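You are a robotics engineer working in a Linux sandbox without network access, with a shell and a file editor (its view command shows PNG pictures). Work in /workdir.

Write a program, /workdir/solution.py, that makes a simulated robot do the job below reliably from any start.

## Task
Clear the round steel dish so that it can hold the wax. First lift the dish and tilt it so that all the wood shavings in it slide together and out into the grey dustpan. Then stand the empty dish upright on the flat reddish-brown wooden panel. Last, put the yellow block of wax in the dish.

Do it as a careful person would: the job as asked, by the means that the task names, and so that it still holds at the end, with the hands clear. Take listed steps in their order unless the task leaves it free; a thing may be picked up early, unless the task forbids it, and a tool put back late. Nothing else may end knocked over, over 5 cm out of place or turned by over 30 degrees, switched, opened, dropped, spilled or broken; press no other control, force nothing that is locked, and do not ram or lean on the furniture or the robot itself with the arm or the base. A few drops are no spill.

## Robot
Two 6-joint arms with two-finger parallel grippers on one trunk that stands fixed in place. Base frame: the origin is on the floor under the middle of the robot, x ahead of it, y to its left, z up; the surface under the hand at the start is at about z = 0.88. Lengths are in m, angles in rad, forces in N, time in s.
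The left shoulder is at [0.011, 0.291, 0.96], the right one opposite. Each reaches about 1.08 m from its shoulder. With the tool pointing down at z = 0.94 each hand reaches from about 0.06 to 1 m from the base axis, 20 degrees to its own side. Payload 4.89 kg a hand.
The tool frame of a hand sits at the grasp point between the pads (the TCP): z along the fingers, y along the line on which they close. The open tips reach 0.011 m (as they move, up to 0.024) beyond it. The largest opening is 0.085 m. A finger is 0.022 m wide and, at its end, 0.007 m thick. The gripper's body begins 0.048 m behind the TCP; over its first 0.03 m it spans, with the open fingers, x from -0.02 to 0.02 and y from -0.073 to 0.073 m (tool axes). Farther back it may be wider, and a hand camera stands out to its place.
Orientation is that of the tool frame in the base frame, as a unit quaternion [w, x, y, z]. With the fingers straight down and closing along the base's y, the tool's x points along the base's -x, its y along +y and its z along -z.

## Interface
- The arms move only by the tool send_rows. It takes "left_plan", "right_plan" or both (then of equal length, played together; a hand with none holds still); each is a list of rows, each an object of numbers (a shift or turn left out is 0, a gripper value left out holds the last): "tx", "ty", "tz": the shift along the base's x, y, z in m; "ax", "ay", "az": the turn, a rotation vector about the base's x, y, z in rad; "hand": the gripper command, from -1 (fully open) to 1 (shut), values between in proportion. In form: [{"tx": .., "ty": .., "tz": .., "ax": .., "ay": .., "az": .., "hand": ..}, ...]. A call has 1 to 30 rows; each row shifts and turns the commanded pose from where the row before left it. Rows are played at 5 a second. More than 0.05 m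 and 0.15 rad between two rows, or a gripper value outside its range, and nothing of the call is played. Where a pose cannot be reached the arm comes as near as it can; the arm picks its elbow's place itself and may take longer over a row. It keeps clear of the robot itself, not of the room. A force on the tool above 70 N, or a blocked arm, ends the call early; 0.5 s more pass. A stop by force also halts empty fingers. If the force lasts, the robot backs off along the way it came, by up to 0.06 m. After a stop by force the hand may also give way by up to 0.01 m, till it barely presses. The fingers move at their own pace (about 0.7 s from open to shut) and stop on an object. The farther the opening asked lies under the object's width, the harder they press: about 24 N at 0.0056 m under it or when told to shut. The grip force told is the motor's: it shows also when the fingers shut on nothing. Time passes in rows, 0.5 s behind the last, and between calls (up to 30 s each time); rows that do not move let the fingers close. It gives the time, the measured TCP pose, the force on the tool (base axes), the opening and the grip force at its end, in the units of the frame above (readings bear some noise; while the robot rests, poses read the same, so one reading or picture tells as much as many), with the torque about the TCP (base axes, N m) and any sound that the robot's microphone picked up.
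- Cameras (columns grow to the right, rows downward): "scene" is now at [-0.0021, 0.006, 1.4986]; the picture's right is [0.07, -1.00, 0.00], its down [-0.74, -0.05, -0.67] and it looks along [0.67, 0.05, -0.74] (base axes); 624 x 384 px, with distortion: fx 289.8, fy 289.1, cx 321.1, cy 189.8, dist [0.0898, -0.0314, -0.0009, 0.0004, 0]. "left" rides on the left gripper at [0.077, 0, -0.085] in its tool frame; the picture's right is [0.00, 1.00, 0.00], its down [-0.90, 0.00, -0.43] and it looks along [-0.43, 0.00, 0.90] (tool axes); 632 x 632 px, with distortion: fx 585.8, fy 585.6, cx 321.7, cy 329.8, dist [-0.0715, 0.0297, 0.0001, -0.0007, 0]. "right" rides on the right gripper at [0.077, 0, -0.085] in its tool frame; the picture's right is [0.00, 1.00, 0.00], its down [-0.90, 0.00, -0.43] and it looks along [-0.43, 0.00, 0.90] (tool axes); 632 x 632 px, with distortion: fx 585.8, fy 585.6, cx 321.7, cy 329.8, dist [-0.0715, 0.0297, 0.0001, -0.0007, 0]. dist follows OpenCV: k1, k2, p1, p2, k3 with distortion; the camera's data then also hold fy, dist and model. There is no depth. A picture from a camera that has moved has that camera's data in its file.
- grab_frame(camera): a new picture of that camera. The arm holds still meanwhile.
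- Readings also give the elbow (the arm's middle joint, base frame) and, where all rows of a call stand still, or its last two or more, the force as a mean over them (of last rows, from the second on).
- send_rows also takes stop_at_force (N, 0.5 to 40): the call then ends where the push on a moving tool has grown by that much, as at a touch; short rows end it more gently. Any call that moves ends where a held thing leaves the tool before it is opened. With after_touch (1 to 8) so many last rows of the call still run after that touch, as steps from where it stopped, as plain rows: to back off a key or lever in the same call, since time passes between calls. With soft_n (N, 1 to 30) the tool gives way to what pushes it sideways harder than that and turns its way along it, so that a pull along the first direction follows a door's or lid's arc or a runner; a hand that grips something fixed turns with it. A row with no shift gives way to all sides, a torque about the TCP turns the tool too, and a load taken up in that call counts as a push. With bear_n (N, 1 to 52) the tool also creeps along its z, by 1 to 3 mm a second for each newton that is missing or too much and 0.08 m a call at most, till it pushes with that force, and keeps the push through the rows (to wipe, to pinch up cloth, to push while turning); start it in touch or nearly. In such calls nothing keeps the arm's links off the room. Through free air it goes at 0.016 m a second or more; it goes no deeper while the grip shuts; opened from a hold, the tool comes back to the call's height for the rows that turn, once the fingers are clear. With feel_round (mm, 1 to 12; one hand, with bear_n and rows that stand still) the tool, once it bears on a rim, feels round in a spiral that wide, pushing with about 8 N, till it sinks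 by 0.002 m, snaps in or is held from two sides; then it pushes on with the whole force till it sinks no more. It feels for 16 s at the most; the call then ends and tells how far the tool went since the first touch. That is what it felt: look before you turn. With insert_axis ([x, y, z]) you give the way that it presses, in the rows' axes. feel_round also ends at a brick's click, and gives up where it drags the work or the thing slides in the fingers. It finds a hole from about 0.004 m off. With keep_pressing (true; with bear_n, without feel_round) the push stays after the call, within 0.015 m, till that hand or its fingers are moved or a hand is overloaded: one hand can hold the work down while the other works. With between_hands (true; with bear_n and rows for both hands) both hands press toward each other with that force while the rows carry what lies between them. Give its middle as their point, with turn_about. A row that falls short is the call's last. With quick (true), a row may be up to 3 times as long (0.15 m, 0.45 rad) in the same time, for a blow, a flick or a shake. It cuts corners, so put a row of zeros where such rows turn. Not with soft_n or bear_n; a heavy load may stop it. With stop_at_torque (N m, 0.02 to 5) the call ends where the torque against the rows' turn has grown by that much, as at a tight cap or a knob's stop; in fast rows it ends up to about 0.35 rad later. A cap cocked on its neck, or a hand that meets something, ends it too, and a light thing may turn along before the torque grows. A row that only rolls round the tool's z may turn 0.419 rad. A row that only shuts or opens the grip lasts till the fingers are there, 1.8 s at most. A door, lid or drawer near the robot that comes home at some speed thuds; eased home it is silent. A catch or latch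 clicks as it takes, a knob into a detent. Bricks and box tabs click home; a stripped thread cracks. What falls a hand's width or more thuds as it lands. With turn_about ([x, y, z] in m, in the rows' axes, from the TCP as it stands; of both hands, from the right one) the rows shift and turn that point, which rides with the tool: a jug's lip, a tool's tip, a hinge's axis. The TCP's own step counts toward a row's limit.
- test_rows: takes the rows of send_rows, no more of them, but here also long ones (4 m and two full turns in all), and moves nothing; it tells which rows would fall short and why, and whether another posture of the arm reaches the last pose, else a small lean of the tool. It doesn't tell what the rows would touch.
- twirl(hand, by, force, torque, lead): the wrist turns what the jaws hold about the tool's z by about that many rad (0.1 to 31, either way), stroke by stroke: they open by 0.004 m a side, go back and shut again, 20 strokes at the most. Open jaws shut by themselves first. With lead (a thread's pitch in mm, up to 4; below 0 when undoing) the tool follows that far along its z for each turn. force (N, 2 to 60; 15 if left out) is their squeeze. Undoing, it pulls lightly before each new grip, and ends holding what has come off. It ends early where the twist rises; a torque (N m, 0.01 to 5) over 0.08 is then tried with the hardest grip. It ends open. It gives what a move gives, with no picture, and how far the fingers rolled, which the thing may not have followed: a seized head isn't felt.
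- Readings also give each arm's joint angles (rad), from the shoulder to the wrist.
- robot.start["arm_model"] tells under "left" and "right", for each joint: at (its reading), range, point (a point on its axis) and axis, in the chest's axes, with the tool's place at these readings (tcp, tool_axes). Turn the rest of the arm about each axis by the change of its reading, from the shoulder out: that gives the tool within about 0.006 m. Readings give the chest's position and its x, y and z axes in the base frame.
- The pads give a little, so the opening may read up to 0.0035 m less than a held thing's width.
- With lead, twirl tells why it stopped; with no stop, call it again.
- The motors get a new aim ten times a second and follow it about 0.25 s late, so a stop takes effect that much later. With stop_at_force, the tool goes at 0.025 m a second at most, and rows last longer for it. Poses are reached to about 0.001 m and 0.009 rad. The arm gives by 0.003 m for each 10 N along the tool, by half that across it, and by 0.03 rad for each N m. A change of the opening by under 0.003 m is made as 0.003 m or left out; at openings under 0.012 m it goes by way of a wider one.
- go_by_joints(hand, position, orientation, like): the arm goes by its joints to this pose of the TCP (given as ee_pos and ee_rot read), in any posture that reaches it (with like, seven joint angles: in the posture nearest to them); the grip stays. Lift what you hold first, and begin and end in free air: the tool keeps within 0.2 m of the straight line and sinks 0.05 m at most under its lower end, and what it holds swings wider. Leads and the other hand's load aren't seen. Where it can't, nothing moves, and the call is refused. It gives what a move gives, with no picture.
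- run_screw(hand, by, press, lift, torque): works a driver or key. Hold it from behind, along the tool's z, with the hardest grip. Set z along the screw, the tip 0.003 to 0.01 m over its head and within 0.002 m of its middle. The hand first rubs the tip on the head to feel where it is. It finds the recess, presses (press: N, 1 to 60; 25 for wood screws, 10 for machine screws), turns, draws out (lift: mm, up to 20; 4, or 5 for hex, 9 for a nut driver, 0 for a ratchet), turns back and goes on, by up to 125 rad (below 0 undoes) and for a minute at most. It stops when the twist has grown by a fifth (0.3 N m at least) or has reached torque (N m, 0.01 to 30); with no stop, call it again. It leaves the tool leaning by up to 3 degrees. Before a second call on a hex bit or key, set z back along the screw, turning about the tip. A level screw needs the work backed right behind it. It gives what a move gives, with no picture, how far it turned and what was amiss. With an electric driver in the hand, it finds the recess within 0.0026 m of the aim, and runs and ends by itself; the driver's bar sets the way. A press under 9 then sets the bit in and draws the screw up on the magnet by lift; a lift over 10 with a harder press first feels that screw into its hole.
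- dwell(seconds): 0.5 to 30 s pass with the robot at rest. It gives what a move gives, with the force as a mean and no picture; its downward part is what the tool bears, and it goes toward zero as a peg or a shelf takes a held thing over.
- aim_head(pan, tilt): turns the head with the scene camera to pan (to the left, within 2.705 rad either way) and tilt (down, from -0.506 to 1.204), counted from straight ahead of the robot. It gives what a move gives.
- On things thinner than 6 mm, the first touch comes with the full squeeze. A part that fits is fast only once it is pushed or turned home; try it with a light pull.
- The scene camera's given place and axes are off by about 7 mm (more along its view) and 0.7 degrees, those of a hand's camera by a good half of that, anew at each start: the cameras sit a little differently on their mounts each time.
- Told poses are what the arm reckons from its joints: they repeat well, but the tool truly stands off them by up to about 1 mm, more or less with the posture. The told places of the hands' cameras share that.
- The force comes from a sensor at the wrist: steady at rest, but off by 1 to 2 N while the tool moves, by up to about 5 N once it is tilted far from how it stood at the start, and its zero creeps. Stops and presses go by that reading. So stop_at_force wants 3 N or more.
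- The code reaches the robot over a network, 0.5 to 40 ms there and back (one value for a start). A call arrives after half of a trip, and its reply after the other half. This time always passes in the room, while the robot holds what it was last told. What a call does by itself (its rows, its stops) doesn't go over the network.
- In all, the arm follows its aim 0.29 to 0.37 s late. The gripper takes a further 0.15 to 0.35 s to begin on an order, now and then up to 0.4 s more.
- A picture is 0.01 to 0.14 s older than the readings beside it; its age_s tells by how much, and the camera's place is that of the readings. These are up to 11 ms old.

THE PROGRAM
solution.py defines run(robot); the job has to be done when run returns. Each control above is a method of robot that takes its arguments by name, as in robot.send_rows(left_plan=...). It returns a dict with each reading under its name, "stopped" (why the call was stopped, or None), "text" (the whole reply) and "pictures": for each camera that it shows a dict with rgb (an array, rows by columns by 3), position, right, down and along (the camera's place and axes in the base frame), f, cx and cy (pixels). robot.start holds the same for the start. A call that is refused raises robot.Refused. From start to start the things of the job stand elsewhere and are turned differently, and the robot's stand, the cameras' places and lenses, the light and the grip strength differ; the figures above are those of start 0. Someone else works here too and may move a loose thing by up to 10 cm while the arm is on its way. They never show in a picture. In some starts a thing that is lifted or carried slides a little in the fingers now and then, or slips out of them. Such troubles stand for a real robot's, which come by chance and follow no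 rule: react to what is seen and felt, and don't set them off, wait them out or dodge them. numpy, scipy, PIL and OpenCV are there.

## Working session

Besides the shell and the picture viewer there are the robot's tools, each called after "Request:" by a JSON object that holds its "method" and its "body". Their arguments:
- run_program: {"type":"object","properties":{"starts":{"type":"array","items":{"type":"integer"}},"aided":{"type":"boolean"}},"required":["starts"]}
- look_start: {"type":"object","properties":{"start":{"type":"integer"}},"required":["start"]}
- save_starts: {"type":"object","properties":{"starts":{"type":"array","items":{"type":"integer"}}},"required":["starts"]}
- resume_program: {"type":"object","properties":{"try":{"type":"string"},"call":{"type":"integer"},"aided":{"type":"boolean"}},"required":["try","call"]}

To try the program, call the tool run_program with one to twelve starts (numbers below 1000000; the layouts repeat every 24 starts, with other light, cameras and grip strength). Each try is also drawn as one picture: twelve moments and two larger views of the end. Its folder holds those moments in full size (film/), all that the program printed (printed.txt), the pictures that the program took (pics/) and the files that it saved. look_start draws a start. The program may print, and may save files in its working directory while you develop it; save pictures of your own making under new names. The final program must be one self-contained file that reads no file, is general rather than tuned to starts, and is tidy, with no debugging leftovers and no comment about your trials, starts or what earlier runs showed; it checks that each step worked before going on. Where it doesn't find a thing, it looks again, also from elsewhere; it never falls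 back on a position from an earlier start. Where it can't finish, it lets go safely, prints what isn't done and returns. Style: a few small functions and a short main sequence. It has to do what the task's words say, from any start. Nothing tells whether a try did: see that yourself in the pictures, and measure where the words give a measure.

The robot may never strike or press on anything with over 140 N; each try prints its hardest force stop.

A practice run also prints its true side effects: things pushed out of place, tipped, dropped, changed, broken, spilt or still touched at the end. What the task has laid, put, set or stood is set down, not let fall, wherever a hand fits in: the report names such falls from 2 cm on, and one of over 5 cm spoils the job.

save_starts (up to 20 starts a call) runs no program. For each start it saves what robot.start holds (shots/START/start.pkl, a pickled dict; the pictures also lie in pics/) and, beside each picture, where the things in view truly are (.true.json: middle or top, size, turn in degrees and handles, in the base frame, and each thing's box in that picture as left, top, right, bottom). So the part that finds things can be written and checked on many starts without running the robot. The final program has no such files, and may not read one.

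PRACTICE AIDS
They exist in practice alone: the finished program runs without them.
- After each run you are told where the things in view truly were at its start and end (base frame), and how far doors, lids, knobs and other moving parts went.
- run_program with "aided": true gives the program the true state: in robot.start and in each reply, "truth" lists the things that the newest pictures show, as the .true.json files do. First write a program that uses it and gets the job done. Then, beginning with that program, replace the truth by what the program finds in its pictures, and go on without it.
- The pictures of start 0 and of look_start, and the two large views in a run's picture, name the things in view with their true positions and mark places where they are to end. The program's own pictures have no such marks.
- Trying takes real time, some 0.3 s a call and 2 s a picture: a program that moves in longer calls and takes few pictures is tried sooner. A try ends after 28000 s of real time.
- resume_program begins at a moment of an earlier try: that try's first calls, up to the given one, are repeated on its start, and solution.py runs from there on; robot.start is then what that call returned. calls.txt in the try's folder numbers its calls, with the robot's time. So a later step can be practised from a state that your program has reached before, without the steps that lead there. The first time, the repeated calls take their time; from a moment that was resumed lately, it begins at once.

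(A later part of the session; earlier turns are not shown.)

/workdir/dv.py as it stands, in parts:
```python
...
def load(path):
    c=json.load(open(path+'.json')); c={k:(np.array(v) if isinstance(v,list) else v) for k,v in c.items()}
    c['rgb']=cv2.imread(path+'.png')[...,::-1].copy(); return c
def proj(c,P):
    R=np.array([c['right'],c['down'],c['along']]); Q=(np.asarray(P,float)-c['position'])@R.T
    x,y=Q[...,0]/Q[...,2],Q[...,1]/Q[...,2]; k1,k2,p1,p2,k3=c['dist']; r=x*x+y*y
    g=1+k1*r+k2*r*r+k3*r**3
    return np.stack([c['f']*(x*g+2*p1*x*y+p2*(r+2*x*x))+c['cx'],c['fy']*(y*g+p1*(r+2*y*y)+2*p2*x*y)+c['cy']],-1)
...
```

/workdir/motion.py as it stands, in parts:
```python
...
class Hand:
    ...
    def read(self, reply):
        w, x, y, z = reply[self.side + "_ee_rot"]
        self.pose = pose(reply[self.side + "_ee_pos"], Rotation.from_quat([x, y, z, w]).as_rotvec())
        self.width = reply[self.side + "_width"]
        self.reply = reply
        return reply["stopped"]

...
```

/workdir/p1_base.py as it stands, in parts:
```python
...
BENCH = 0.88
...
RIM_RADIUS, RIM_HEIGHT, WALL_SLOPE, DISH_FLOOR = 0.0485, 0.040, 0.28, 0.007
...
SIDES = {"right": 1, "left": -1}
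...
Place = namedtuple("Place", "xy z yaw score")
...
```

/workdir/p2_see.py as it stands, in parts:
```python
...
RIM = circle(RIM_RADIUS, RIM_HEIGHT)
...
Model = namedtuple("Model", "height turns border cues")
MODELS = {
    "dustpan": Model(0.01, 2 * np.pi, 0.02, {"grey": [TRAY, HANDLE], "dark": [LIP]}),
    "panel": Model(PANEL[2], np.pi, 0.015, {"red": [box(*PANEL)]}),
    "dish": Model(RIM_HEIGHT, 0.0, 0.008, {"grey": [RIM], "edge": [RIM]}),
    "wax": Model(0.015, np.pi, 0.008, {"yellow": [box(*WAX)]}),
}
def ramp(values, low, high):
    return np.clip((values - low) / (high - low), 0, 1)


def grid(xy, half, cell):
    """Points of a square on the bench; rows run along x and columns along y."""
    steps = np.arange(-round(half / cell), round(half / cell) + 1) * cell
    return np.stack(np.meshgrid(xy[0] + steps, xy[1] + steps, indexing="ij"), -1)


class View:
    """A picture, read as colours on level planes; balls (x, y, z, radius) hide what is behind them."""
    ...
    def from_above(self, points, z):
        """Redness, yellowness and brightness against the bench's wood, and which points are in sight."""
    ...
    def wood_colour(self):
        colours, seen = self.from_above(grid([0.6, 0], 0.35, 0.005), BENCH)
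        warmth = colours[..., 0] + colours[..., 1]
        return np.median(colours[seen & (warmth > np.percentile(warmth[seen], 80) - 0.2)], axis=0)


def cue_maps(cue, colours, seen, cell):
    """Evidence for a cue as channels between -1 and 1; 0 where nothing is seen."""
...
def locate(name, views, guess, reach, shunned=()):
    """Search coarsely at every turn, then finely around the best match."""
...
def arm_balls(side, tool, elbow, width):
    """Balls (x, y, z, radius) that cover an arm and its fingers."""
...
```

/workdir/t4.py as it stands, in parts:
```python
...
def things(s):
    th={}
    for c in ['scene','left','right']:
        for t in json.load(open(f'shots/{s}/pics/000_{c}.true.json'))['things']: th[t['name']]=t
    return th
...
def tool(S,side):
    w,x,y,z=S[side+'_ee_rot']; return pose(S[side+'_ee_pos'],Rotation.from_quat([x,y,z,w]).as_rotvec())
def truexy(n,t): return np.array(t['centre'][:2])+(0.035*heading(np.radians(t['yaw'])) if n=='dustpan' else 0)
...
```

```bash
cd /workdir && cat motion.py && cat body.py && cat t4.py && cat dv.py && cat mont.py
```

```text
import numpy as np
import cv2
from scipy.spatial.transform import Rotation

BENCH = 0.88
PANEL_TOP = BENCH + 0.018
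CARRY = BENCH + 0.085
RIM_R, RIM_H, WALL_SLOPE = 0.0485, 0.040, 0.28
OPENING = 0.085
SIDES = {"right": 1, "left": -1}
YAWS = np.radians(np.arange(-180, 180, 5))


def pose(place=(0, 0, 0), turn=(0, 0, 0)):
    matrix = np.eye(4)
    matrix[:3, :3] = Rotation.from_rotvec(turn).as_matrix()
    matrix[:3, 3] = place
    return matrix


def upright(xy, z, yaw=0.0):
    return pose([xy[0], xy[1], z], [0, 0, yaw])


def turn_between(start, end):
    return Rotation.from_matrix(end[:3, :3] @ start[:3, :3].T).as_rotvec()


DOWN = pose(turn=[0, np.pi, 0])


def posture(side, tools):
    mirror = np.array([1, SIDES[side], 1])
    x, z = tools[..., :3, 0] * mirror, tools[..., :3, 2] * mirror
    centre = tools[..., :3, 3] * mirror - 0.242 * z - [0.06, -0.42, 0.96]
    radius = np.hypot(centre[..., 0], centre[..., 1])
    pan = np.arctan2(centre[..., 1], centre[..., 0]) - np.arcsin(np.minimum(0.134 / radius, 1))
    ahead = np.stack([np.cos(pan), np.sin(pan), 0 * pan], -1)
    link = np.cross(z, np.cross([0, 0, 1], ahead))
    bend = np.linalg.norm(link, axis=-1)
    link = link / bend[..., None]
    wrist = centre - 0.1 * link
    out, up = (wrist * ahead).sum(-1), wrist[..., 2]
    roll = np.arctan2((x * np.cross(link, z)).sum(-1), -(x * link).sum(-1))
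    return dict(stretch=np.hypot(out, up), out=out, height=up + 0.96, bend=bend, roll=roll)


def margin(side, tools):
    """Room to the arm's limits, in metres of reach or alike; below zero is out."""
    arm = posture(side, np.asarray(tools))
    return np.min([0.808 - arm["stretch"], arm["out"] - 0.22, arm["height"] - (BENCH + 0.16),
                   0.15 * (arm["bend"] - 0.4), 0.1 * (2.85 - abs(arm["roll"]))], axis=0)


class Hand:
    def __init__(self, robot, side):
        self.robot, self.side = robot, side
        self.read(robot.start)

    def read(self, reply):
        w, x, y, z = reply[self.side + "_ee_rot"]
        self.pose = pose(reply[self.side + "_ee_pos"], Rotation.from_quat([x, y, z, w]).as_rotvec())
        self.width = reply[self.side + "_width"]
        self.reply = reply
        return reply["stopped"]

    def send(self, rows, **options):
        for first in range(0, len(rows), 30):
            stopped = self.read(self.robot.send_rows(**{self.side + "_plan": rows[first:first + 30]}, **options))
            if stopped:
                print('STOP', stopped)
                return stopped
        return None

    def follow(self, targets, step=0.04, swing=0.12, **options):
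        rows, last = [], self.pose
        for target in targets:
            shift, turn = target[:3, 3] - last[:3, 3], turn_between(last, target)
            count = int(max(np.linalg.norm(shift) / step, np.linalg.norm(turn) / swing)) + 1
            rows += [dict(zip(("tx", "ty", "tz", "ax", "ay", "az"), (np.r_[shift, turn] / count).tolist()))] * count
            last = target
        r = self.send(rows, **options)
        print(f"t={self.reply['t']:.1f}", self.side, np.round(last[:3,3],3), 'err', np.round(self.pose[:3,3]-last[:3,3],4), np.round(turn_between(last,self.pose),3), 'F', self.reply[self.side+'_force'], self.reply[self.side+'_ft_torque'], 'w', self.width, self.reply[self.side+'_grip_force'], self.reply[self.side+'_joint angles'])
        show(self.reply)
        return r

    def grip(self, width):
        self.send([{"hand": float(np.clip(1 - 2 * width / OPENING, -1, 1))}])
        print('grip', width, self.width, self.reply[self.side+'_grip_force'], self.reply[self.side+'_force'])


def pinch(lean, flip, depth=0.017):
    """Tool pose in the dish's frame; the tool leans toward +x."""
    tool = (pose([-RIM_R + 0.001, 0, RIM_H], [0, -WALL_SLOPE, 0]) @ pose(turn=[lean, 0, 0])
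            @ pose(turn=[0, 0, flip * np.pi / 2]) @ DOWN @ pose([0, 0, depth - 0.024]))
    return pose(turn=[0, 0, -np.arctan2(tool[1, 2], tool[0, 2])]) @ tool


def tilted(spot, yaw, tilt, lip=0.032):
    height = np.interp(tilt, [0, 0.5, 1.2], [CARRY + RIM_H, CARRY + RIM_H - 0.005, BENCH + lip])
    return upright(spot, height, yaw) @ pose(turn=[0, tilt, 0]) @ pose([-RIM_R, 0, -RIM_H])
LAST={}
def tr(rep,name): return [t for t in rep['truth'] if t['name']==name]
def park(h):
    h.follow([pose([0.36,-0.56*SIDES[h.side],1.27])@DOWN])
def show(rep):
    for t in rep['truth']:
        if t['name'] in ('steel oil dish','dustpan','cherry panel','beeswax block'):
            k=(t['centre'],t['yaw'],t['tilt'])
            if LAST.get(t['name'])!=k: print('      ',t['name'],k)
            LAST[t['name']]=k
def xy(n): return np.array(LAST[n][0][:2])
def shav(rep):
    a=np.radians(LAST['dustpan'][1]); M=np.array([[np.cos(a),np.sin(a)],[-np.sin(a),np.cos(a)]])
    print('   shav(pan frame)',[(np.round(M@(np.array(t['centre'][:2])-xy('dustpan')),3).tolist(),t['centre'][2]) for t in tr(rep,'wood shaving')])
def clasp(lean,flip):
    return pose([0,0,0.005+0.011*abs(np.sin(lean))],[0,lean,0])@pose(turn=[0,0,flip*np.pi])@DOWN@pose([0,0,-0.0225])
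def run(robot):
    hands={s:Hand(robot,s) for s in SIDES}
    show(robot.start)
    for h in hands.values(): park(h)
    f=robot.grab_frame(camera='scene'); show(f)
    def trayat():
        pyaw=np.radians(LAST['dustpan'][1]); return xy('dustpan')+0.035*np.array([np.cos(pyaw),np.sin(pyaw)]),pyaw
    tray,pyaw=trayat(); dish=xy('steel oil dish'); panel=xy('cherry panel')
    best=None
    for side in SIDES:
        for lean in (0,-0.25,0.25,-0.45,0.45):
            for flip in (1,-1):
                G=pinch(lean,flip)
                m1=margin(side,[upright(dish,BENCH,y)@G for y in YAWS]); m3=margin(side,[upright(panel,PANEL_TOP,y)@G for y in YAWS])
                m2=margin(side,[[tilted(tray,y,t)@G for t in (0,0.7,1.4,2.05)] for y in YAWS]).min(1)
                c2=np.minimum(m2,0.02)-0.005*np.cos(YAWS-pyaw)
                sc=min(m1.max(),m3.max(),m2.max(),0.015)-0.02*abs(lean)
                if best is None or sc>best[0]: best=(sc,side,lean,flip,YAWS[m1.argmax()],YAWS[c2.argmax()],YAWS[m3.argmax()])
    print('PLAN',best,'panyaw',pyaw); sc,side,lean,flip,y1,y2,y3=best
    G=pinch(lean,flip); h=hands[side]
    h.grip(0.026)
    for b in (0.12,0.04):
        h.follow([upright(xy('steel oil dish'),BENCH,y1)@G@pose([0,0,-b])])
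    g=upright(xy('steel oil dish'),BENCH,y1)@G
    h.follow([g@pose([0,0,-0.035])])
    h.follow([g],step=0.005,stop_at_force=5)
    h.grip(0)
    back=-g[:3,2]*(CARRY-BENCH)/-g[2,2]
    if h.follow([pose(back)@g],step=0.012): return
    for k in range(2):
        spot=trayat()[0]-0.02*np.array([np.cos(y2),np.sin(y2)])
        if h.follow([tilted(spot,y2,0)@G],step=0.03): return
    for ts in ([0.25,0.5,0.7,0.9,1.05,1.2],[1.4,1.6,1.8,2.05]):
        if h.follow([tilted(spot,y2,t)@G for t in ts],swing=0.05): return
    shav(h.reply)
    if h.follow([pose([0,0,0.02])@tilted(spot,y2,t)@G for t in (2.05,1.6,1.2,0.8,0.4,0)]): return
    g=upright(xy('cherry panel'),PANEL_TOP,y3)@G
    if h.follow([pose(-g[:3,2]*0.08)@g],step=0.03): return
    g=upright(xy('cherry panel'),PANEL_TOP,y3)@G
    if h.follow([pose([0,0,0.012])@g],step=0.015): return
    h.follow([pose([0,0,-0.008])@g],step=0.002,stop_at_force=3)
    h.grip(0.02)
    h.follow([h.pose@pose([0,0,-0.1])],step=0.02)
    park(h)
    best=None
    for side in SIDES:
        for lean in (0,-0.2,0.2,-0.4,0.4):
            for flip in (0,1):
                G=clasp(lean,flip)
                m1=margin(side,upright(xy('beeswax block'),BENCH,np.radians(LAST['beeswax block'][1]))@G)
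                m3=margin(side,[upright(xy('steel oil dish'),PANEL_TOP+0.04,y)@G for y in YAWS])
                sc=min(m1,m3.max(),0.015)-0.02*abs(lean)
                if best is None or sc>best[0]: best=(sc,side,lean,flip,YAWS[m3.argmax()])
    print('PLAN',best); sc,side,lean,flip,y3=best
    G=clasp(lean,flip); h=hands[side]
    h.grip(0.055)
    W=lambda: upright(xy('beeswax block'),BENCH,np.radians(LAST['beeswax block'][1]))@G
    for b in (0.12,0.04,0.035): h.follow([W()@pose([0,0,-b])])
    h.follow([W()],step=0.005,stop_at_force=5)
    h.grip(0)
    if h.follow([pose([0,0,0.085])@h.pose],step=0.015): return
    g=upright(xy('steel oil dish'),PANEL_TOP+0.004,y3)@G
    if h.follow([pose([0,0,0.06])@g],step=0.03): return
    g=upright(xy('steel oil dish'),PANEL_TOP+0.004,y3)@G
    if h.follow([pose([0,0,0.02])@g],step=0.01): return
    h.follow([pose([0,0,-0.008])@g],step=0.002,stop_at_force=3)
    h.grip(0.041)
    h.follow([h.pose@pose([0,0,-0.1])],step=0.015)
    robot.grab_frame(camera=side)
    park(h)
import pickle,json,time,sys
exec(open('p1_base.py').read()+open('p2_see.py').read())
def things(s):
    th={}
    for c in ['scene','left','right']:
        for t in json.load(open(f'shots/{s}/pics/000_{c}.true.json'))['things']: th[t['name']]=t
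    return th
TN={'dustpan':'dustpan','panel':'cherry panel','dish':'steel oil dish','wax':'beeswax block'}
def tool(S,side):
    w,x,y,z=S[side+'_ee_rot']; return pose(S[side+'_ee_pos'],Rotation.from_quat([x,y,z,w]).as_rotvec())
def truexy(n,t): return np.array(t['centre'][:2])+(0.035*heading(np.radians(t['yaw'])) if n=='dustpan' else 0)
if __name__=='__main__':
  for s in map(int,sys.argv[1:]):
    S=pickle.load(open(f'shots/{s}/start.pkl','rb')); th=things(s)
    balls=sum([arm_balls(sd,tool(S,sd),np.array(S[sd+'_elbow']),S[sd+'_width']) for sd in SIDES],[])
    v=View(S['pictures']['scene'],balls); v.wood=v.wood_colour(); line=f'{s:3d}'; t0=time.time()
    for n in MODELS:
        p=locate(n,[v],Place(np.array([0.62,0]),BENCH,0,0),0.62); t=th[TN[n]]
        q=locate(n,[v],Place(np.array([0.62,0]),BENCH,0,0),0.62,[p.xy]) if n in('dish','wax') else p
        per=MODELS[n].turns or 1e-9; dy=(p.yaw-np.radians(t['yaw'])+per/2)%per-per/2
        line+=f' | {n} {1000*np.linalg.norm(p.xy-truexy(n,t)):3.0f}mm {np.degrees(dy):3.0f}d {p.score:.2f}'+(f'/{q.score:.2f}' if q is not p else '')
    print(line,f'{time.time()-t0:.1f}s')
import cv2,numpy as np,json
def load(path):
    c=json.load(open(path+'.json')); c={k:(np.array(v) if isinstance(v,list) else v) for k,v in c.items()}
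    c['rgb']=cv2.imread(path+'.png')[...,::-1].copy(); return c
def proj(c,P):
    R=np.array([c['right'],c['down'],c['along']]); Q=(np.asarray(P,float)-c['position'])@R.T
    x,y=Q[...,0]/Q[...,2],Q[...,1]/Q[...,2]; k1,k2,p1,p2,k3=c['dist']; r=x*x+y*y
    g=1+k1*r+k2*r*r+k3*r**3
    return np.stack([c['f']*(x*g+2*p1*x*y+p2*(r+2*x*x))+c['cx'],c['fy']*(y*g+p1*(r+2*y*y)+2*p2*x*y)+c['cy']],-1)
def circ(x,y,z,r,n=60):
    a=np.linspace(0,2*np.pi,n,endpoint=False); return np.c_[x+r*np.cos(a),y+r*np.sin(a),np.full(n,z)]
def ortho(c,cx,cy,z,half,res):
    n=int(2*half/res); g=(np.arange(n)-n/2+.5)*res
    X,Y=np.meshgrid(cx-g,cy-g,indexing='ij'); uv=proj(c,np.dstack([X,Y,np.full_like(X,z)])).astype(np.float32)
    return cv2.remap(c['rgb'],uv[...,0],uv[...,1],cv2.INTER_LINEAR)
import sys,cv2,glob,numpy as np
fs=sys.argv[1:]
ims=[]
for f in fs:
    im=cv2.imread(f); s=420/max(im.shape[:2]) if len(fs)>4 else 632/max(im.shape[:2]); n=420 if len(fs)>4 else 632
    im=cv2.resize(im,None,fx=s,fy=s,interpolation=cv2.INTER_AREA); c=np.zeros((n,n,3),np.uint8); c[:im.shape[0],:im.shape[1]]=im
    cv2.putText(c,f.split('/')[1][-10:]+' '+f.split('/')[-1][:-4] if '/' in f else f,(3,14),0,0.5,(0,255,255),1); ims.append(c)
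k=3 if len(fs)>4 else 2
while len(ims)%k: ims.append(np.zeros_like(ims[0]))
cv2.imwrite('v.png',np.vstack([np.hstack(ims[i:i+k]) for i in range(0,len(ims),k)]))
```

```bash
cd /workdir && ls runs && ls runs/005_start8 runs/005_start8/pics && python mont.py shots/8/pics/000_scene.png shots/10/pics/000_scene.png runs/005_start8/pics/*scene.png shots/6/pics/000_scene.png && cat shots/8/pics/000_scene.true.json | head -80
```

```text
003_start15
004_start15
004_start3
005_start0
005_start1
005_start11
005_start13
005_start17
005_start18
005_start2
005_start20
005_start21
005_start4
005_start6
005_start8
runs/005_start8:
calls.txt
film
film.png
pics
printed.txt
solution.py

runs/005_start8/pics:
000_left.json
000_left.png
000_right.json
000_right.png
000_scene.json
000_scene.png
004_scene.json
004_scene.png
047_left.json
047_left.png
{"time_s": 0.0, "things": [{"name": "steel oil dish", "centre": [0.866, -0.338, 0.9], "size": [0.1, 0.098, 0.041], "yaw": 22.0, "tilt": 0, "foot_top_z": [0.88, 0.921], "box": [342, 70, 373, 96]}, {"name": "dustpan", "centre": [0.389, -0.264, 0.912], "size": [0.343, 0.245, 0.064], "yaw": 44.0, "tilt": 0, "foot_top_z": [0.88, 0.944], "handles": [[0.304, -0.347, 0.929]], "box": [300, 148, 463, 249]}, {"name": "wood shaving", "centre": [0.883, -0.338, 0.896], "size": [0.021, 0.026, 0.023], "yaw": 22.0, "tilt": 18, "foot_top_z": [0.88, 0.911], "box": [350, 77, 360, 86]}, {"name": "wood shaving", "centre": [0.855, -0.347, 0.893], "size": [0.021, 0.018, 0.019], "yaw": 24.0, "tilt": 52, "foot_top_z": [0.88, 0.907]}, {"name": "wood shaving", "centre": [0.856, -0.313, 0.895], "size": [0.021, 0.02, 0.022], "yaw": 22.0, "tilt": 65, "foot_top_z": [0.881, 0.909]}, {"name": "cherry panel", "centre": [0.831, 0.284, 0.889], "size": [0.15, 0.22, 0.018], "yaw": -131.0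, "tilt": 0, "foot_top_z": [0.88, 0.898], "box": [112, 91, 209, 154]}, {"name": "beeswax block", "centre": [0.64, 0.098, 0.891], "size": [0.06, 0.032, 0.022], "yaw": 107.0, "tilt": 0, "foot_top_z": [0.88, 0.902], "box": [217, 144, 242, 163]}, {"name": "sanding block", "centre": [0.51, 0.06, 0.895], "size": [0.11, 0.062, 0.03], "yaw": -100.0, "tilt": 0, "foot_top_z": [0.88, 0.91], "box": [222, 172, 271, 199]}]}
```

View /workdir/v.png

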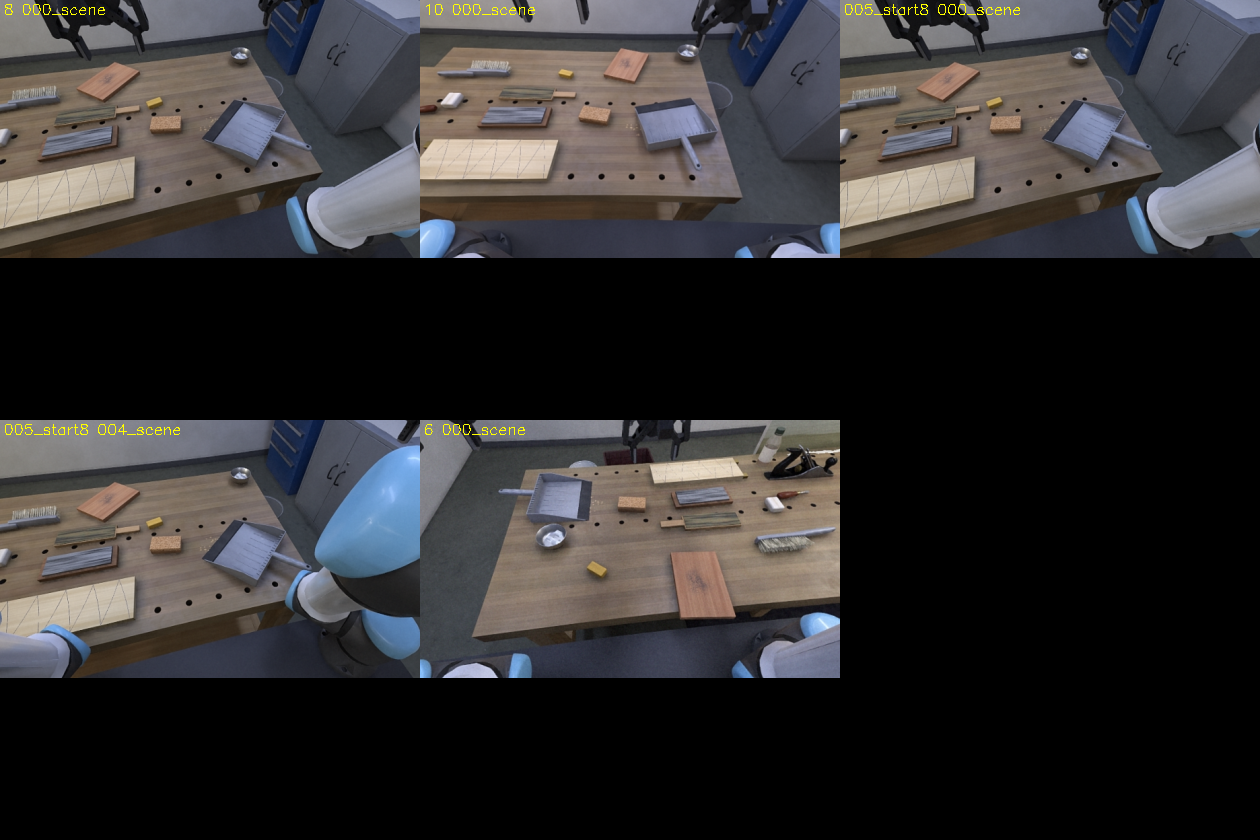

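```bash
cd /workdir && cat > t5.py <<'E'
import sys
exec(open('t4.py').read().split("if __name__")[0])
ims=[]
for s in range(24):
    S=pickle.load(open(f'shots/{s}/start.pkl','rb')); th=things(s)
    balls=sum([arm_balls(sd,tool(S,sd),np.array(S[sd+'_elbow']),S[sd+'_width']) for sd in SIDES],[])
    v=View(S['pictures']['scene'],balls); v.wood=v.wood_colour()
    xy=truexy('dish',th['steel oil dish'])
    pts=grid(xy,0.1,0.002); c,seen=v.from_above(pts,0.92)
    import dv
    P=dict(S['pictures']['scene']); 
    uv=dv.proj({k:(np.array(x) if k!='model' else x) for k,x in P.items()},np.dstack([pts,np.full(pts.shape[:2],.92)])).astype(np.float32)
    rgb=cv2.remap(P['rgb'],uv[...,0],uv[...,1],cv2.INTER_LINEAR)[...,::-1]
    g=cue_maps('grey',c,seen,0.002)[...,0]; e=np.linalg.norm(cue_maps('edge',c,seen,0.002),axis=-1)
    im=np.hstack([rgb,np.uint8(np.dstack([g*127+127]*3)),np.uint8(np.dstack([e*255]*3))]).copy()
    cv2.putText(im,str(s),(2,12),0,0.4,(0,255,255)); ims.append(im)
cv2.imwrite('v.png',cv2.resize(np.vstack([np.hstack(ims[i:i+4]) for i in range(0,24,4)]),None,fx=1.3,fy=1.3))
E
python t5.py
```

```text
(no output)
```

View /workdir/v.png

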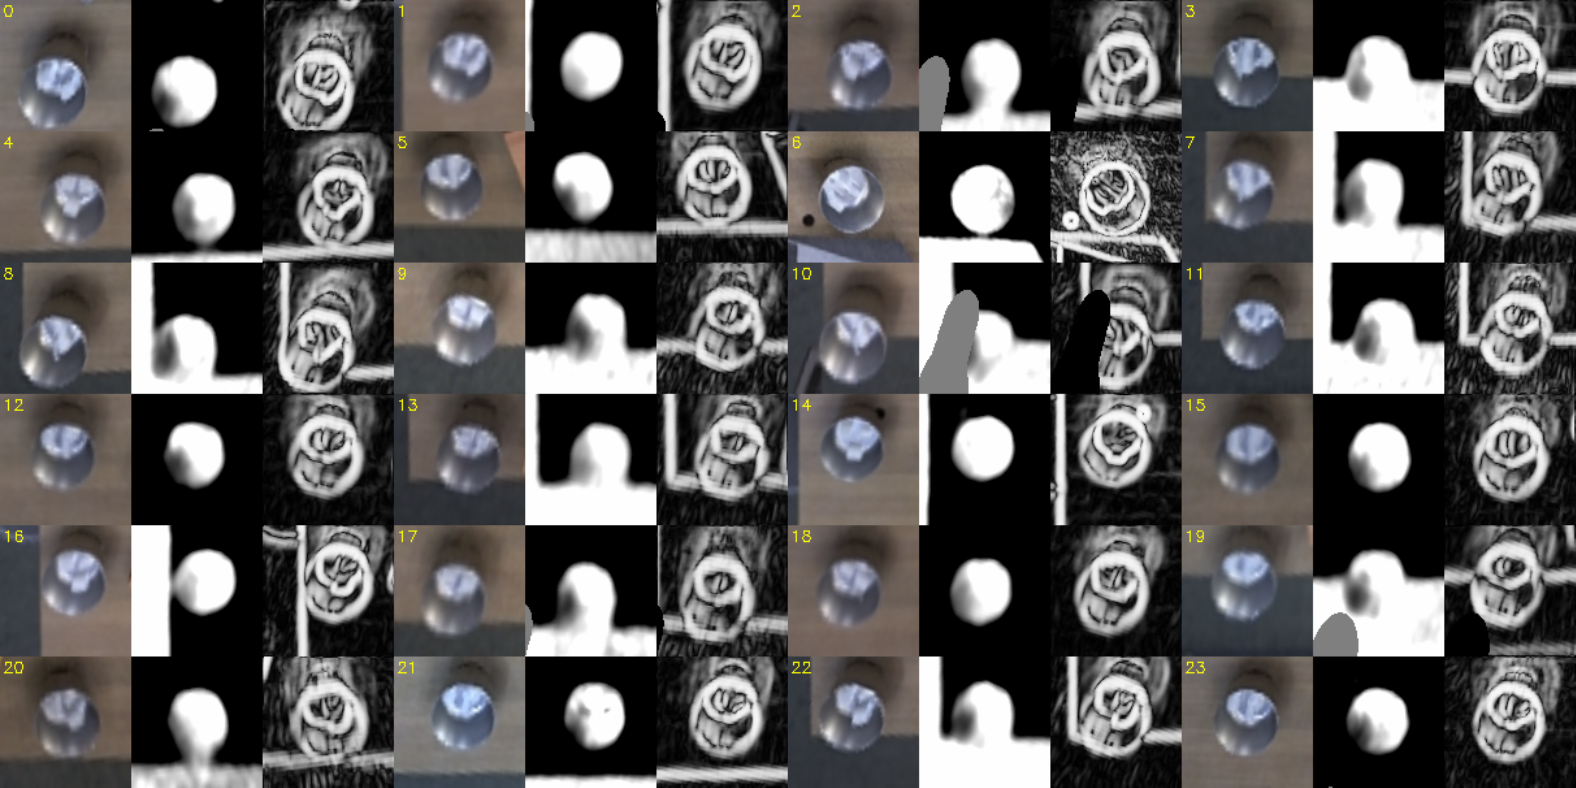

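```bash
cd /workdir && cat > t6.py <<'E'
import sys
exec(open('t4.py').read().split("if __name__")[0])
MODELS['e']=Model(RIM_HEIGHT,0.0,0.008,{'edge':[RIM]})
MODELS['g']=Model(RIM_HEIGHT,0.0,0.008,{'grey':[RIM]})
for s in range(24):
    S=pickle.load(open(f'shots/{s}/start.pkl','rb')); th=things(s)
    balls=sum([arm_balls(sd,tool(S,sd),np.array(S[sd+'_elbow']),S[sd+'_width']) for sd in SIDES],[])
    v=View(S['pictures']['scene'],balls); v.wood=v.wood_colour()
    xy=truexy('dish',th['steel oil dish']); line=f'{s:2d}'
    for n in ('dish','e','g'):
        p=locate(n,[v],Place(xy,BENCH,0,0),0.05)
        q=locate(n,[v],Place(np.array([0.62,0]),BENCH,0,0),0.62,[p.xy])
        line+=f' | {n} {p.score:.2f} vs {q.score:.2f} at {np.round(q.xy,2)}'
    c,seen=v.from_above(grid(p.xy,0.03,0.002),0.92)
    c2,_=v.from_above(grid([1.15,-0.4],0.03,0.002),0.92)
    print(line,np.round(np.median(c.reshape(-1,3),0),2),np.round(np.median(c2.reshape(-1,3),0),2))
E
python t6.py
```

```text
 0 | dish 0.54 vs 0.44 at [0.55 0.44] | e 0.42 vs 0.34 at [0.51 0.22] | g 0.65 vs 0.55 at [0.55 0.33] [-0.15 -0.23  0.24] [-0.12 -0.17 -1.  ]
 1 | dish 0.62 vs 0.45 at [0.48 0.45] | e 0.49 vs 0.37 at [0.48 0.45] | g 0.74 vs 0.55 at [0.48 0.33] [-0.16 -0.23  0.25] [-0.14 -0.22 -1.09]
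 2 | dish 0.52 vs 0.45 at [0.53 0.45] | e 0.45 vs 0.38 at [0.52 0.45] | g 0.62 vs 0.55 at [0.54 0.34] [-0.15 -0.22  0.24] [-0.14 -0.21 -0.06]
 3 | dish 0.45 vs 0.46 at [0.49 0.41] | e 0.46 vs 0.30 at [0.49 0.07] | g 0.49 vs 0.55 at [0.49 0.29] [-0.15 -0.23  0.29] [-0.15 -0.22  0.02]
 4 | dish 0.53 vs 0.45 at [0.48 0.34] | e 0.44 vs 0.29 at [0.49 0.13] | g 0.65 vs 0.55 at [0.49 0.34] [-0.15 -0.21  0.28] [-0.14 -0.22 -0.04]
 5 | dish 0.62 vs 0.43 at [0.48 0.48] | e 0.57 vs 0.37 at [0.48 0.48] | g 0.70 vs 0.54 at [0.48 0.37] [-0.15 -0.23  0.19] [-0.12 -0.2  -1.59]
 6 | dish 0.69 vs 0.46 at [ 0.63 -0.29] | e 0.69 vs 0.34 at [ 0.56 -0.58] | g 0.72 vs 0.55 at [ 0.64 -0.29] [-0.16 -0.23  0.39] [-0.12 -0.22 -1.23]
 7 | dish 0.44 vs 0.45 at [0.49 0.44] | e 0.42 vs 0.37 at [0.49 0.44] | g 0.53 vs 0.55 at [0.5  0.33] [-0.15 -0.22  0.27] [-0.14 -0.22  0.01]
 8 | dish 0.38 vs 0.44 at [0.5  0.28] | e 0.36 vs 0.38 at [0.5  0.39] | g 0.44 vs 0.55 at [0.5  0.28] [-0.15 -0.23  0.29] [-0.14 -0.22 -0.04]
 9 | dish 0.40 vs 0.46 at [0.48 0.34] | e 0.42 vs 0.39 at [0.48 0.46] | g 0.46 vs 0.55 at [0.49 0.34] [-0.14 -0.21  0.17] [-0.13 -0.2  -0.44]
10 | dish 0.23 vs 0.45 at [0.49 0.51] | e 0.23 vs 0.38 at [0.49 0.51] | g 0.26 vs 0.55 at [0.5  0.39] [-0.14 -0.21  0.11] [-0.14 -0.21 -0.58]
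11 | dish 0.42 vs 0.45 at [0.54 0.44] | e 0.52 vs 0.23 at [ 0.89 -0.25] | g 0.46 vs 0.55 at [0.55 0.33] [-0.15 -0.23  0.17] [-0.14 -0.22 -0.04]
12 | dish 0.59 vs 0.44 at [0.48 0.44] | e 0.51 vs 0.38 at [0.48 0.44] | g 0.70 vs 0.55 at [0.48 0.33] [-0.15 -0.22  0.18] [-0.14 -0.21 -0.  ]
13 | dish 0.46 vs 0.44 at [0.53 0.4 ] | e 0.47 vs 0.37 at [0.52 0.4 ] | g 0.53 vs 0.55 at [0.53 0.29] [-0.15 -0.22  0.13] [-0.14 -0.22  0.01]
14 | dish 0.73 vs 0.45 at [0.48 0.48] | e 0.64 vs 0.38 at [0.48 0.48] | g 0.84 vs 0.54 at [0.48 0.37] [-0.16 -0.23  0.34] [-0.15 -0.24  0.  ]
15 | dish 0.61 vs 0.45 at [0.48 0.38] | e 0.52 vs 0.38 at [0.48 0.5 ] | g 0.72 vs 0.55 at [0.48 0.38] [-0.16 -0.24  0.28] [-0.15 -0.22  0.01]
16 | dish 0.64 vs 0.44 at [0.47 0.38] | e 0.58 vs 0.26 at [ 0.62 -0.33] | g 0.74 vs 0.55 at [0.48 0.38] [-0.16 -0.23  0.24] [-0.15 -0.23 -0.09]
17 | dish 0.44 vs 0.44 at [0.5 0.5] | e 0.38 vs 0.30 at [0.81 0.13] | g 0.53 vs 0.55 at [0.5  0.38] [-0.15 -0.23  0.21] [-0.13 -0.19 -1.37]
18 | dish 0.61 vs 0.45 at [0.53 0.38] | e 0.51 vs 0.37 at [0.52 0.38] | g 0.72 vs 0.55 at [0.54 0.27] [-0.15 -0.22  0.21] [-0.14 -0.22 -0.03]
19 | dish 0.35 vs 0.44 at [0.48 0.43] | e 0.45 vs 0.37 at [0.47 0.43] | g 0.39 vs 0.54 at [0.49 0.32] [-0.14 -0.22  0.22] [-0.14 -0.22 -0.01]
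20 | dish 0.55 vs 0.44 at [0.48 0.38] | e 0.45 vs 0.33 at [ 0.55 -0.24] | g 0.67 vs 0.55 at [0.49 0.39] [-0.15 -0.22  0.28] [-0.17 -0.32 -0.59]
21 | dish 0.64 vs 0.44 at [0.48 0.38] | e 0.58 vs 0.22 at [ 0.76 -0.16] | g 0.73 vs 0.55 at [0.48 0.38] [-0.15 -0.21  0.11] [-0.14 -0.21 -0.73]
22 | dish 0.43 vs 0.43 at [0.47 0.39] | e 0.47 vs 0.28 at [0.48 0.06] | g 0.50 vs 0.55 at [0.48 0.28] [-0.16 -0.22  0.23] [-0.14 -0.23  0.01]
23 | dish 0.61 vs 0.44 at [0.49 0.44] | e 0.57 vs 0.37 at [0.48 0.44] | g 0.71 vs 0.55 at [0.49 0.33] [-0.14 -0.22  0.2 ] [-0.12 -0.2  -1.23]
```

```bash
cd /workdir && ls runs/003_start15/pics runs/004_start*/pics | grep png | tr '\n' ' ' && python mont.py $(ls runs/003_start15/pics/*right.png runs/003_start15/pics/*left.png | grep -v 000_ | head -9)
```

```text
000_left.png 000_right.png 000_scene.png 002_right.png 004_right.png 007_right.png 013_right.png 014_scene.png 000_left.png 000_right.png 000_scene.png 004_scene.png 008_right.png 011_right.png 013_right.png 016_right.png 027_right.png 028_scene.png 030_right.png 035_right.png 039_right.png 000_left.png 000_right.png 000_scene.png 004_scene.png 008_right.png 011_right.png 013_right.png 016_right.png 027_right.png 028_scene.png 030_right.png 035_right.png 039_right.png 
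```

View /workdir/v.png

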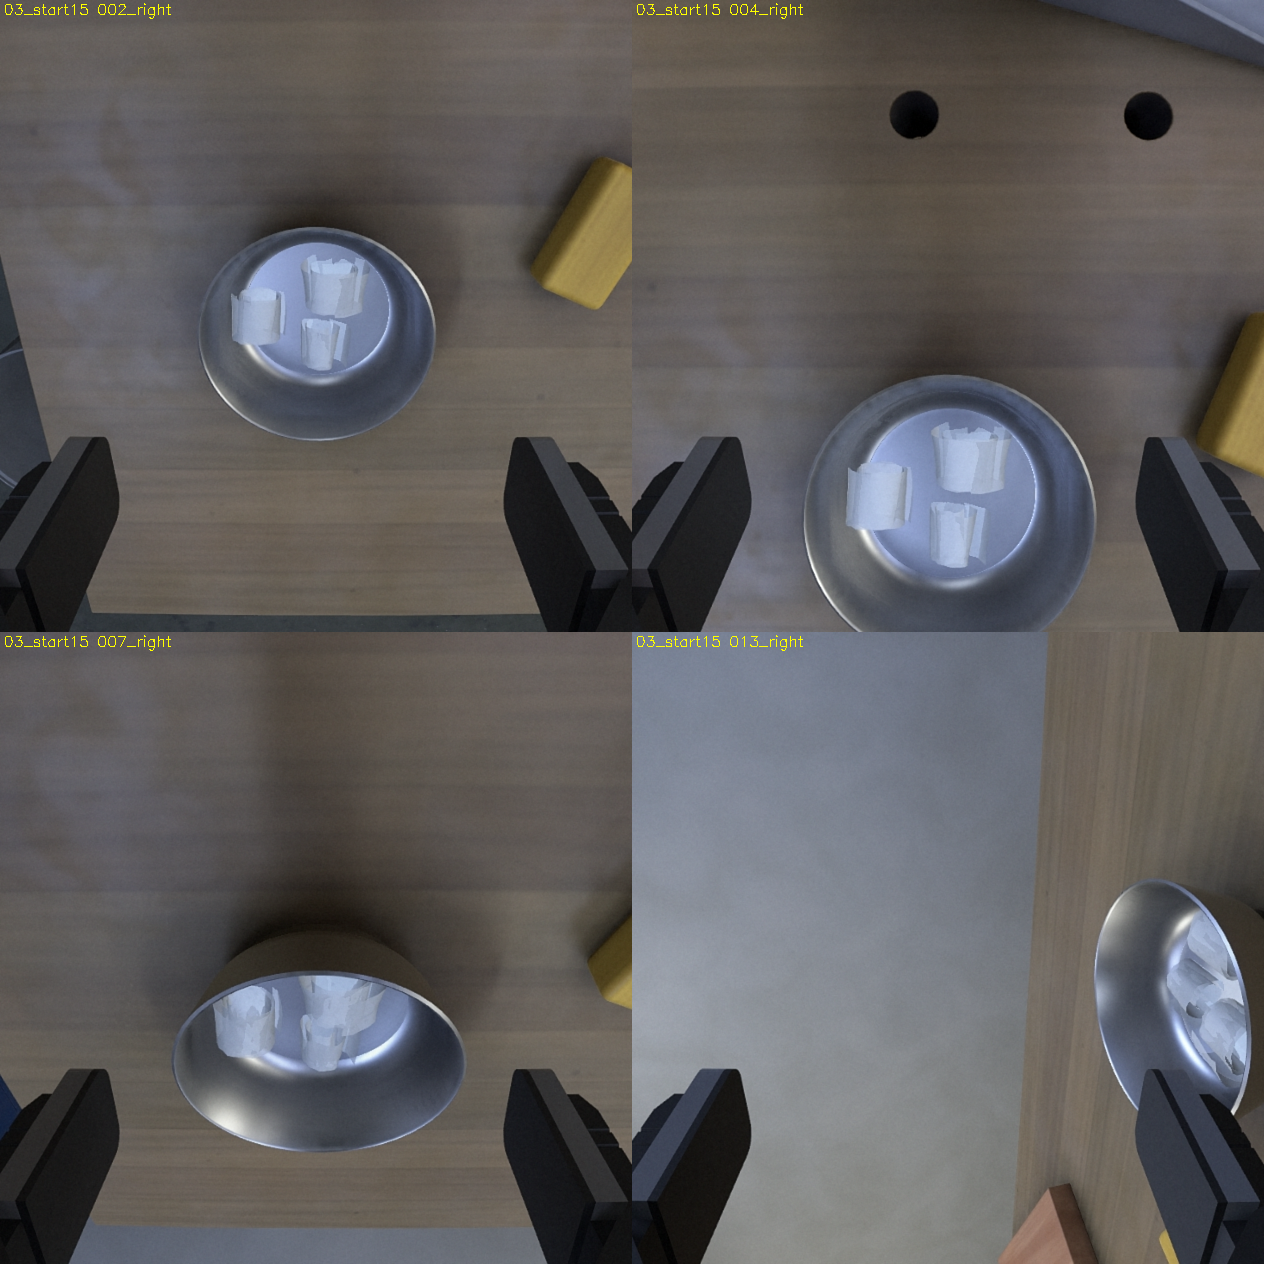

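```bash
cd /workdir && python mont.py $(ls runs/004_start3/pics/*.png | grep -v 000_ | grep -v 004_scene)
```

```text
(no output)
```

View /workdir/v.png

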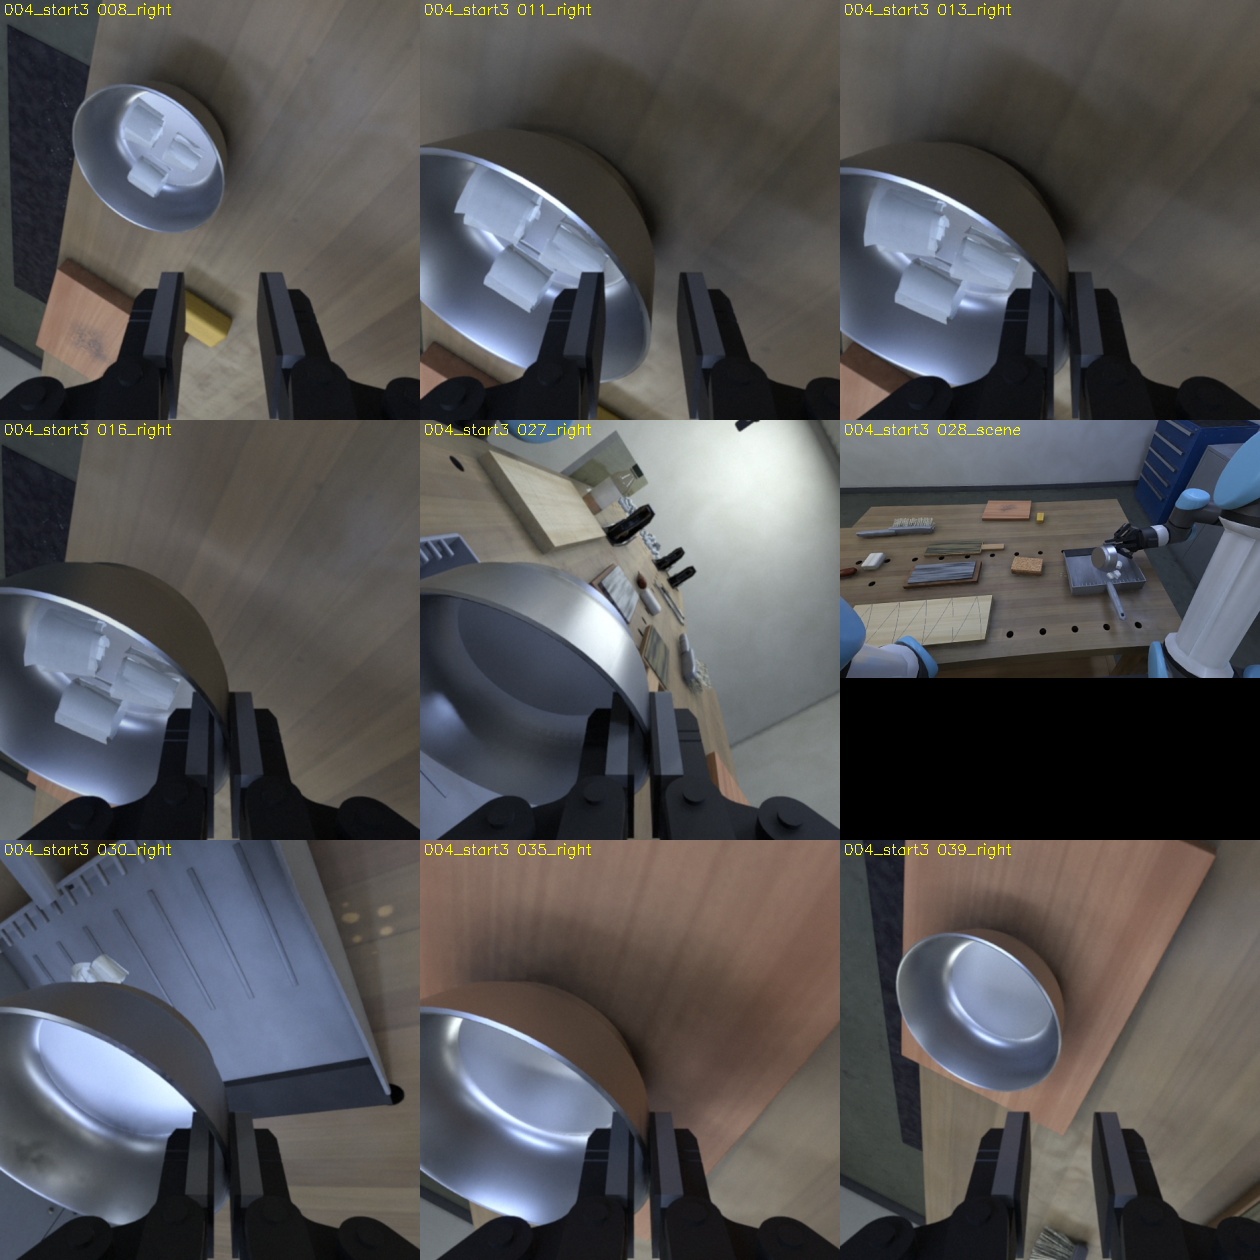

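```bash
cd /workdir && cat > t7.py <<'E'
import sys
src=open('t4.py').read().split("if __name__")[0]
exec(src)
FL=float(sys.argv[1]); 
def cue_maps(cue, colours, seen, cell):
    red, yellow, bright = np.moveaxis(colours, -1, 0)
    if cue == "edge":
        slopes = [cv2.Sobel(colours * np.float32([3, 3, 1]), -1, *axis) / 8 for axis in ((0, 1), (1, 0))]
        xx, yy, xy = [(slopes[i] * slopes[j]).sum(-1) for i, j in ((0, 0), (1, 1), (0, 1))]
        maps = np.dstack([xx - yy, 2 * xy]) / (xx + yy + (FL*min(1,cell/0.0035)) ** 2)[..., None]
    else:
        maps = 2 * {"grey": ramp(-red - 0.4 * yellow, 0.1, 0.22)*ramp(bright,float(sys.argv[2]),float(sys.argv[2])+0.2)}[cue][..., None] - 1
    return np.float32(maps * seen[..., None])
MODELS['e']=Model(RIM_HEIGHT,0.0,0.008,{'edge':[RIM]})
MODELS['g']=Model(RIM_HEIGHT,0.0,0.008,{'grey':[RIM]})
R=[]
for s in range(24):
    S=pickle.load(open(f'shots/{s}/start.pkl','rb')); th=things(s)
    v=View(S['pictures']['scene'],[]); v.wood=v.wood_colour()
    xy=truexy('dish',th['steel oil dish']); r=[]
    for n in ('dish','e','g'):
        p=locate(n,[v],Place(xy,BENCH,0,0),0.05)
        q=locate(n,[v],Place(np.array([0.62,0]),BENCH,0,0),0.62,[p.xy])
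        r+=[p.score,q.score]
    R.append(r)
R=np.array(R); np.set_printoptions(precision=2,linewidth=200)
print(sys.argv[1:]); print(R.T)
E
python t7.py 0.04 -3; python t7.py 0.02 -3;  python t7.py 0.02 -0.7
```

```text
['0.04', '-3']
[[0.61 0.72 0.61 0.51 0.62 0.72 0.78 0.54 0.45 0.51 0.33 0.53 0.7  0.58 0.85 0.69 0.76 0.52 0.71 0.47 0.65 0.75 0.54 0.7 ]
 [0.48 0.5  0.48 0.48 0.48 0.48 0.5  0.48 0.48 0.51 0.48 0.49 0.49 0.49 0.49 0.48 0.47 0.49 0.49 0.47 0.48 0.47 0.45 0.48]
 [0.57 0.75 0.73 0.7  0.69 0.8  0.85 0.68 0.57 0.69 0.55 0.75 0.75 0.76 0.88 0.74 0.82 0.68 0.76 0.76 0.72 0.82 0.73 0.8 ]
 [0.47 0.48 0.44 0.47 0.48 0.44 0.53 0.43 0.45 0.48 0.45 0.5  0.46 0.47 0.47 0.46 0.45 0.45 0.46 0.54 0.47 0.48 0.44 0.51]
 [0.65 0.74 0.62 0.49 0.65 0.7  0.72 0.53 0.44 0.46 0.31 0.46 0.71 0.53 0.84 0.72 0.74 0.53 0.72 0.39 0.67 0.73 0.5  0.71]
 [0.55 0.55 0.55 0.55 0.55 0.54 0.55 0.55 0.55 0.55 0.55 0.55 0.55 0.55 0.54 0.55 0.55 0.55 0.55 0.54 0.55 0.55 0.55 0.55]]
['0.02', '-3']
[[0.62 0.73 0.63 0.53 0.64 0.74 0.78 0.56 0.46 0.53 0.33 0.54 0.72 0.6  0.86 0.7  0.77 0.53 0.73 0.49 0.67 0.76 0.56 0.72]
 [0.49 0.51 0.48 0.48 0.48 0.48 0.5  0.48 0.48 0.51 0.48 0.5  0.49 0.5  0.49 0.5  0.46 0.5  0.5  0.48 0.49 0.47 0.46 0.49]
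 [0.59 0.78 0.77 0.74 0.72 0.83 0.87 0.73 0.62 0.73 0.6  0.78 0.79 0.79 0.91 0.77 0.84 0.72 0.8  0.8  0.76 0.84 0.76 0.83]
 [0.52 0.49 0.49 0.51 0.55 0.64 0.59 0.49 0.53 0.51 0.48 0.58 0.64 0.56 0.54 0.49 0.55 0.51 0.58 0.63 0.51 0.57 0.48 0.57]
 [0.65 0.74 0.62 0.49 0.65 0.7  0.72 0.53 0.44 0.46 0.31 0.46 0.71 0.53 0.84 0.72 0.74 0.53 0.72 0.39 0.67 0.73 0.5  0.71]
 [0.55 0.55 0.55 0.55 0.55 0.54 0.55 0.55 0.55 0.55 0.55 0.55 0.55 0.55 0.54 0.55 0.55 0.55 0.55 0.54 0.55 0.55 0.55 0.55]]
['0.02', '-0.7']
[[0.62 0.73 0.63 0.53 0.64 0.74 0.78 0.56 0.45 0.53 0.35 0.55 0.72 0.6  0.85 0.69 0.77 0.53 0.73 0.5  0.67 0.76 0.56 0.72]
 [0.49 0.51 0.48 0.48 0.48 0.48 0.5  0.48 0.48 0.51 0.48 0.5  0.49 0.5  0.52 0.5  0.46 0.5  0.5  0.48 0.49 0.47 0.46 0.49]
 [0.59 0.78 0.77 0.74 0.72 0.83 0.87 0.73 0.62 0.73 0.6  0.78 0.79 0.79 0.91 0.77 0.84 0.72 0.8  0.8  0.76 0.84 0.76 0.83]
 [0.52 0.49 0.49 0.51 0.55 0.64 0.59 0.49 0.53 0.51 0.48 0.58 0.64 0.56 0.54 0.49 0.55 0.51 0.58 0.63 0.51 0.57 0.48 0.57]
 [0.65 0.74 0.62 0.49 0.64 0.7  0.72 0.53 0.42 0.46 0.34 0.47 0.7  0.53 0.82 0.71 0.74 0.53 0.72 0.4  0.66 0.73 0.5  0.7 ]
 [0.55 0.55 0.55 0.55 0.55 0.54 0.55 0.55 0.55 0.55 0.55 0.55 0.55 0.55 0.54 0.55 0.55 0.55 0.55 0.54 0.55 0.55 0.55 0.55]]
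```

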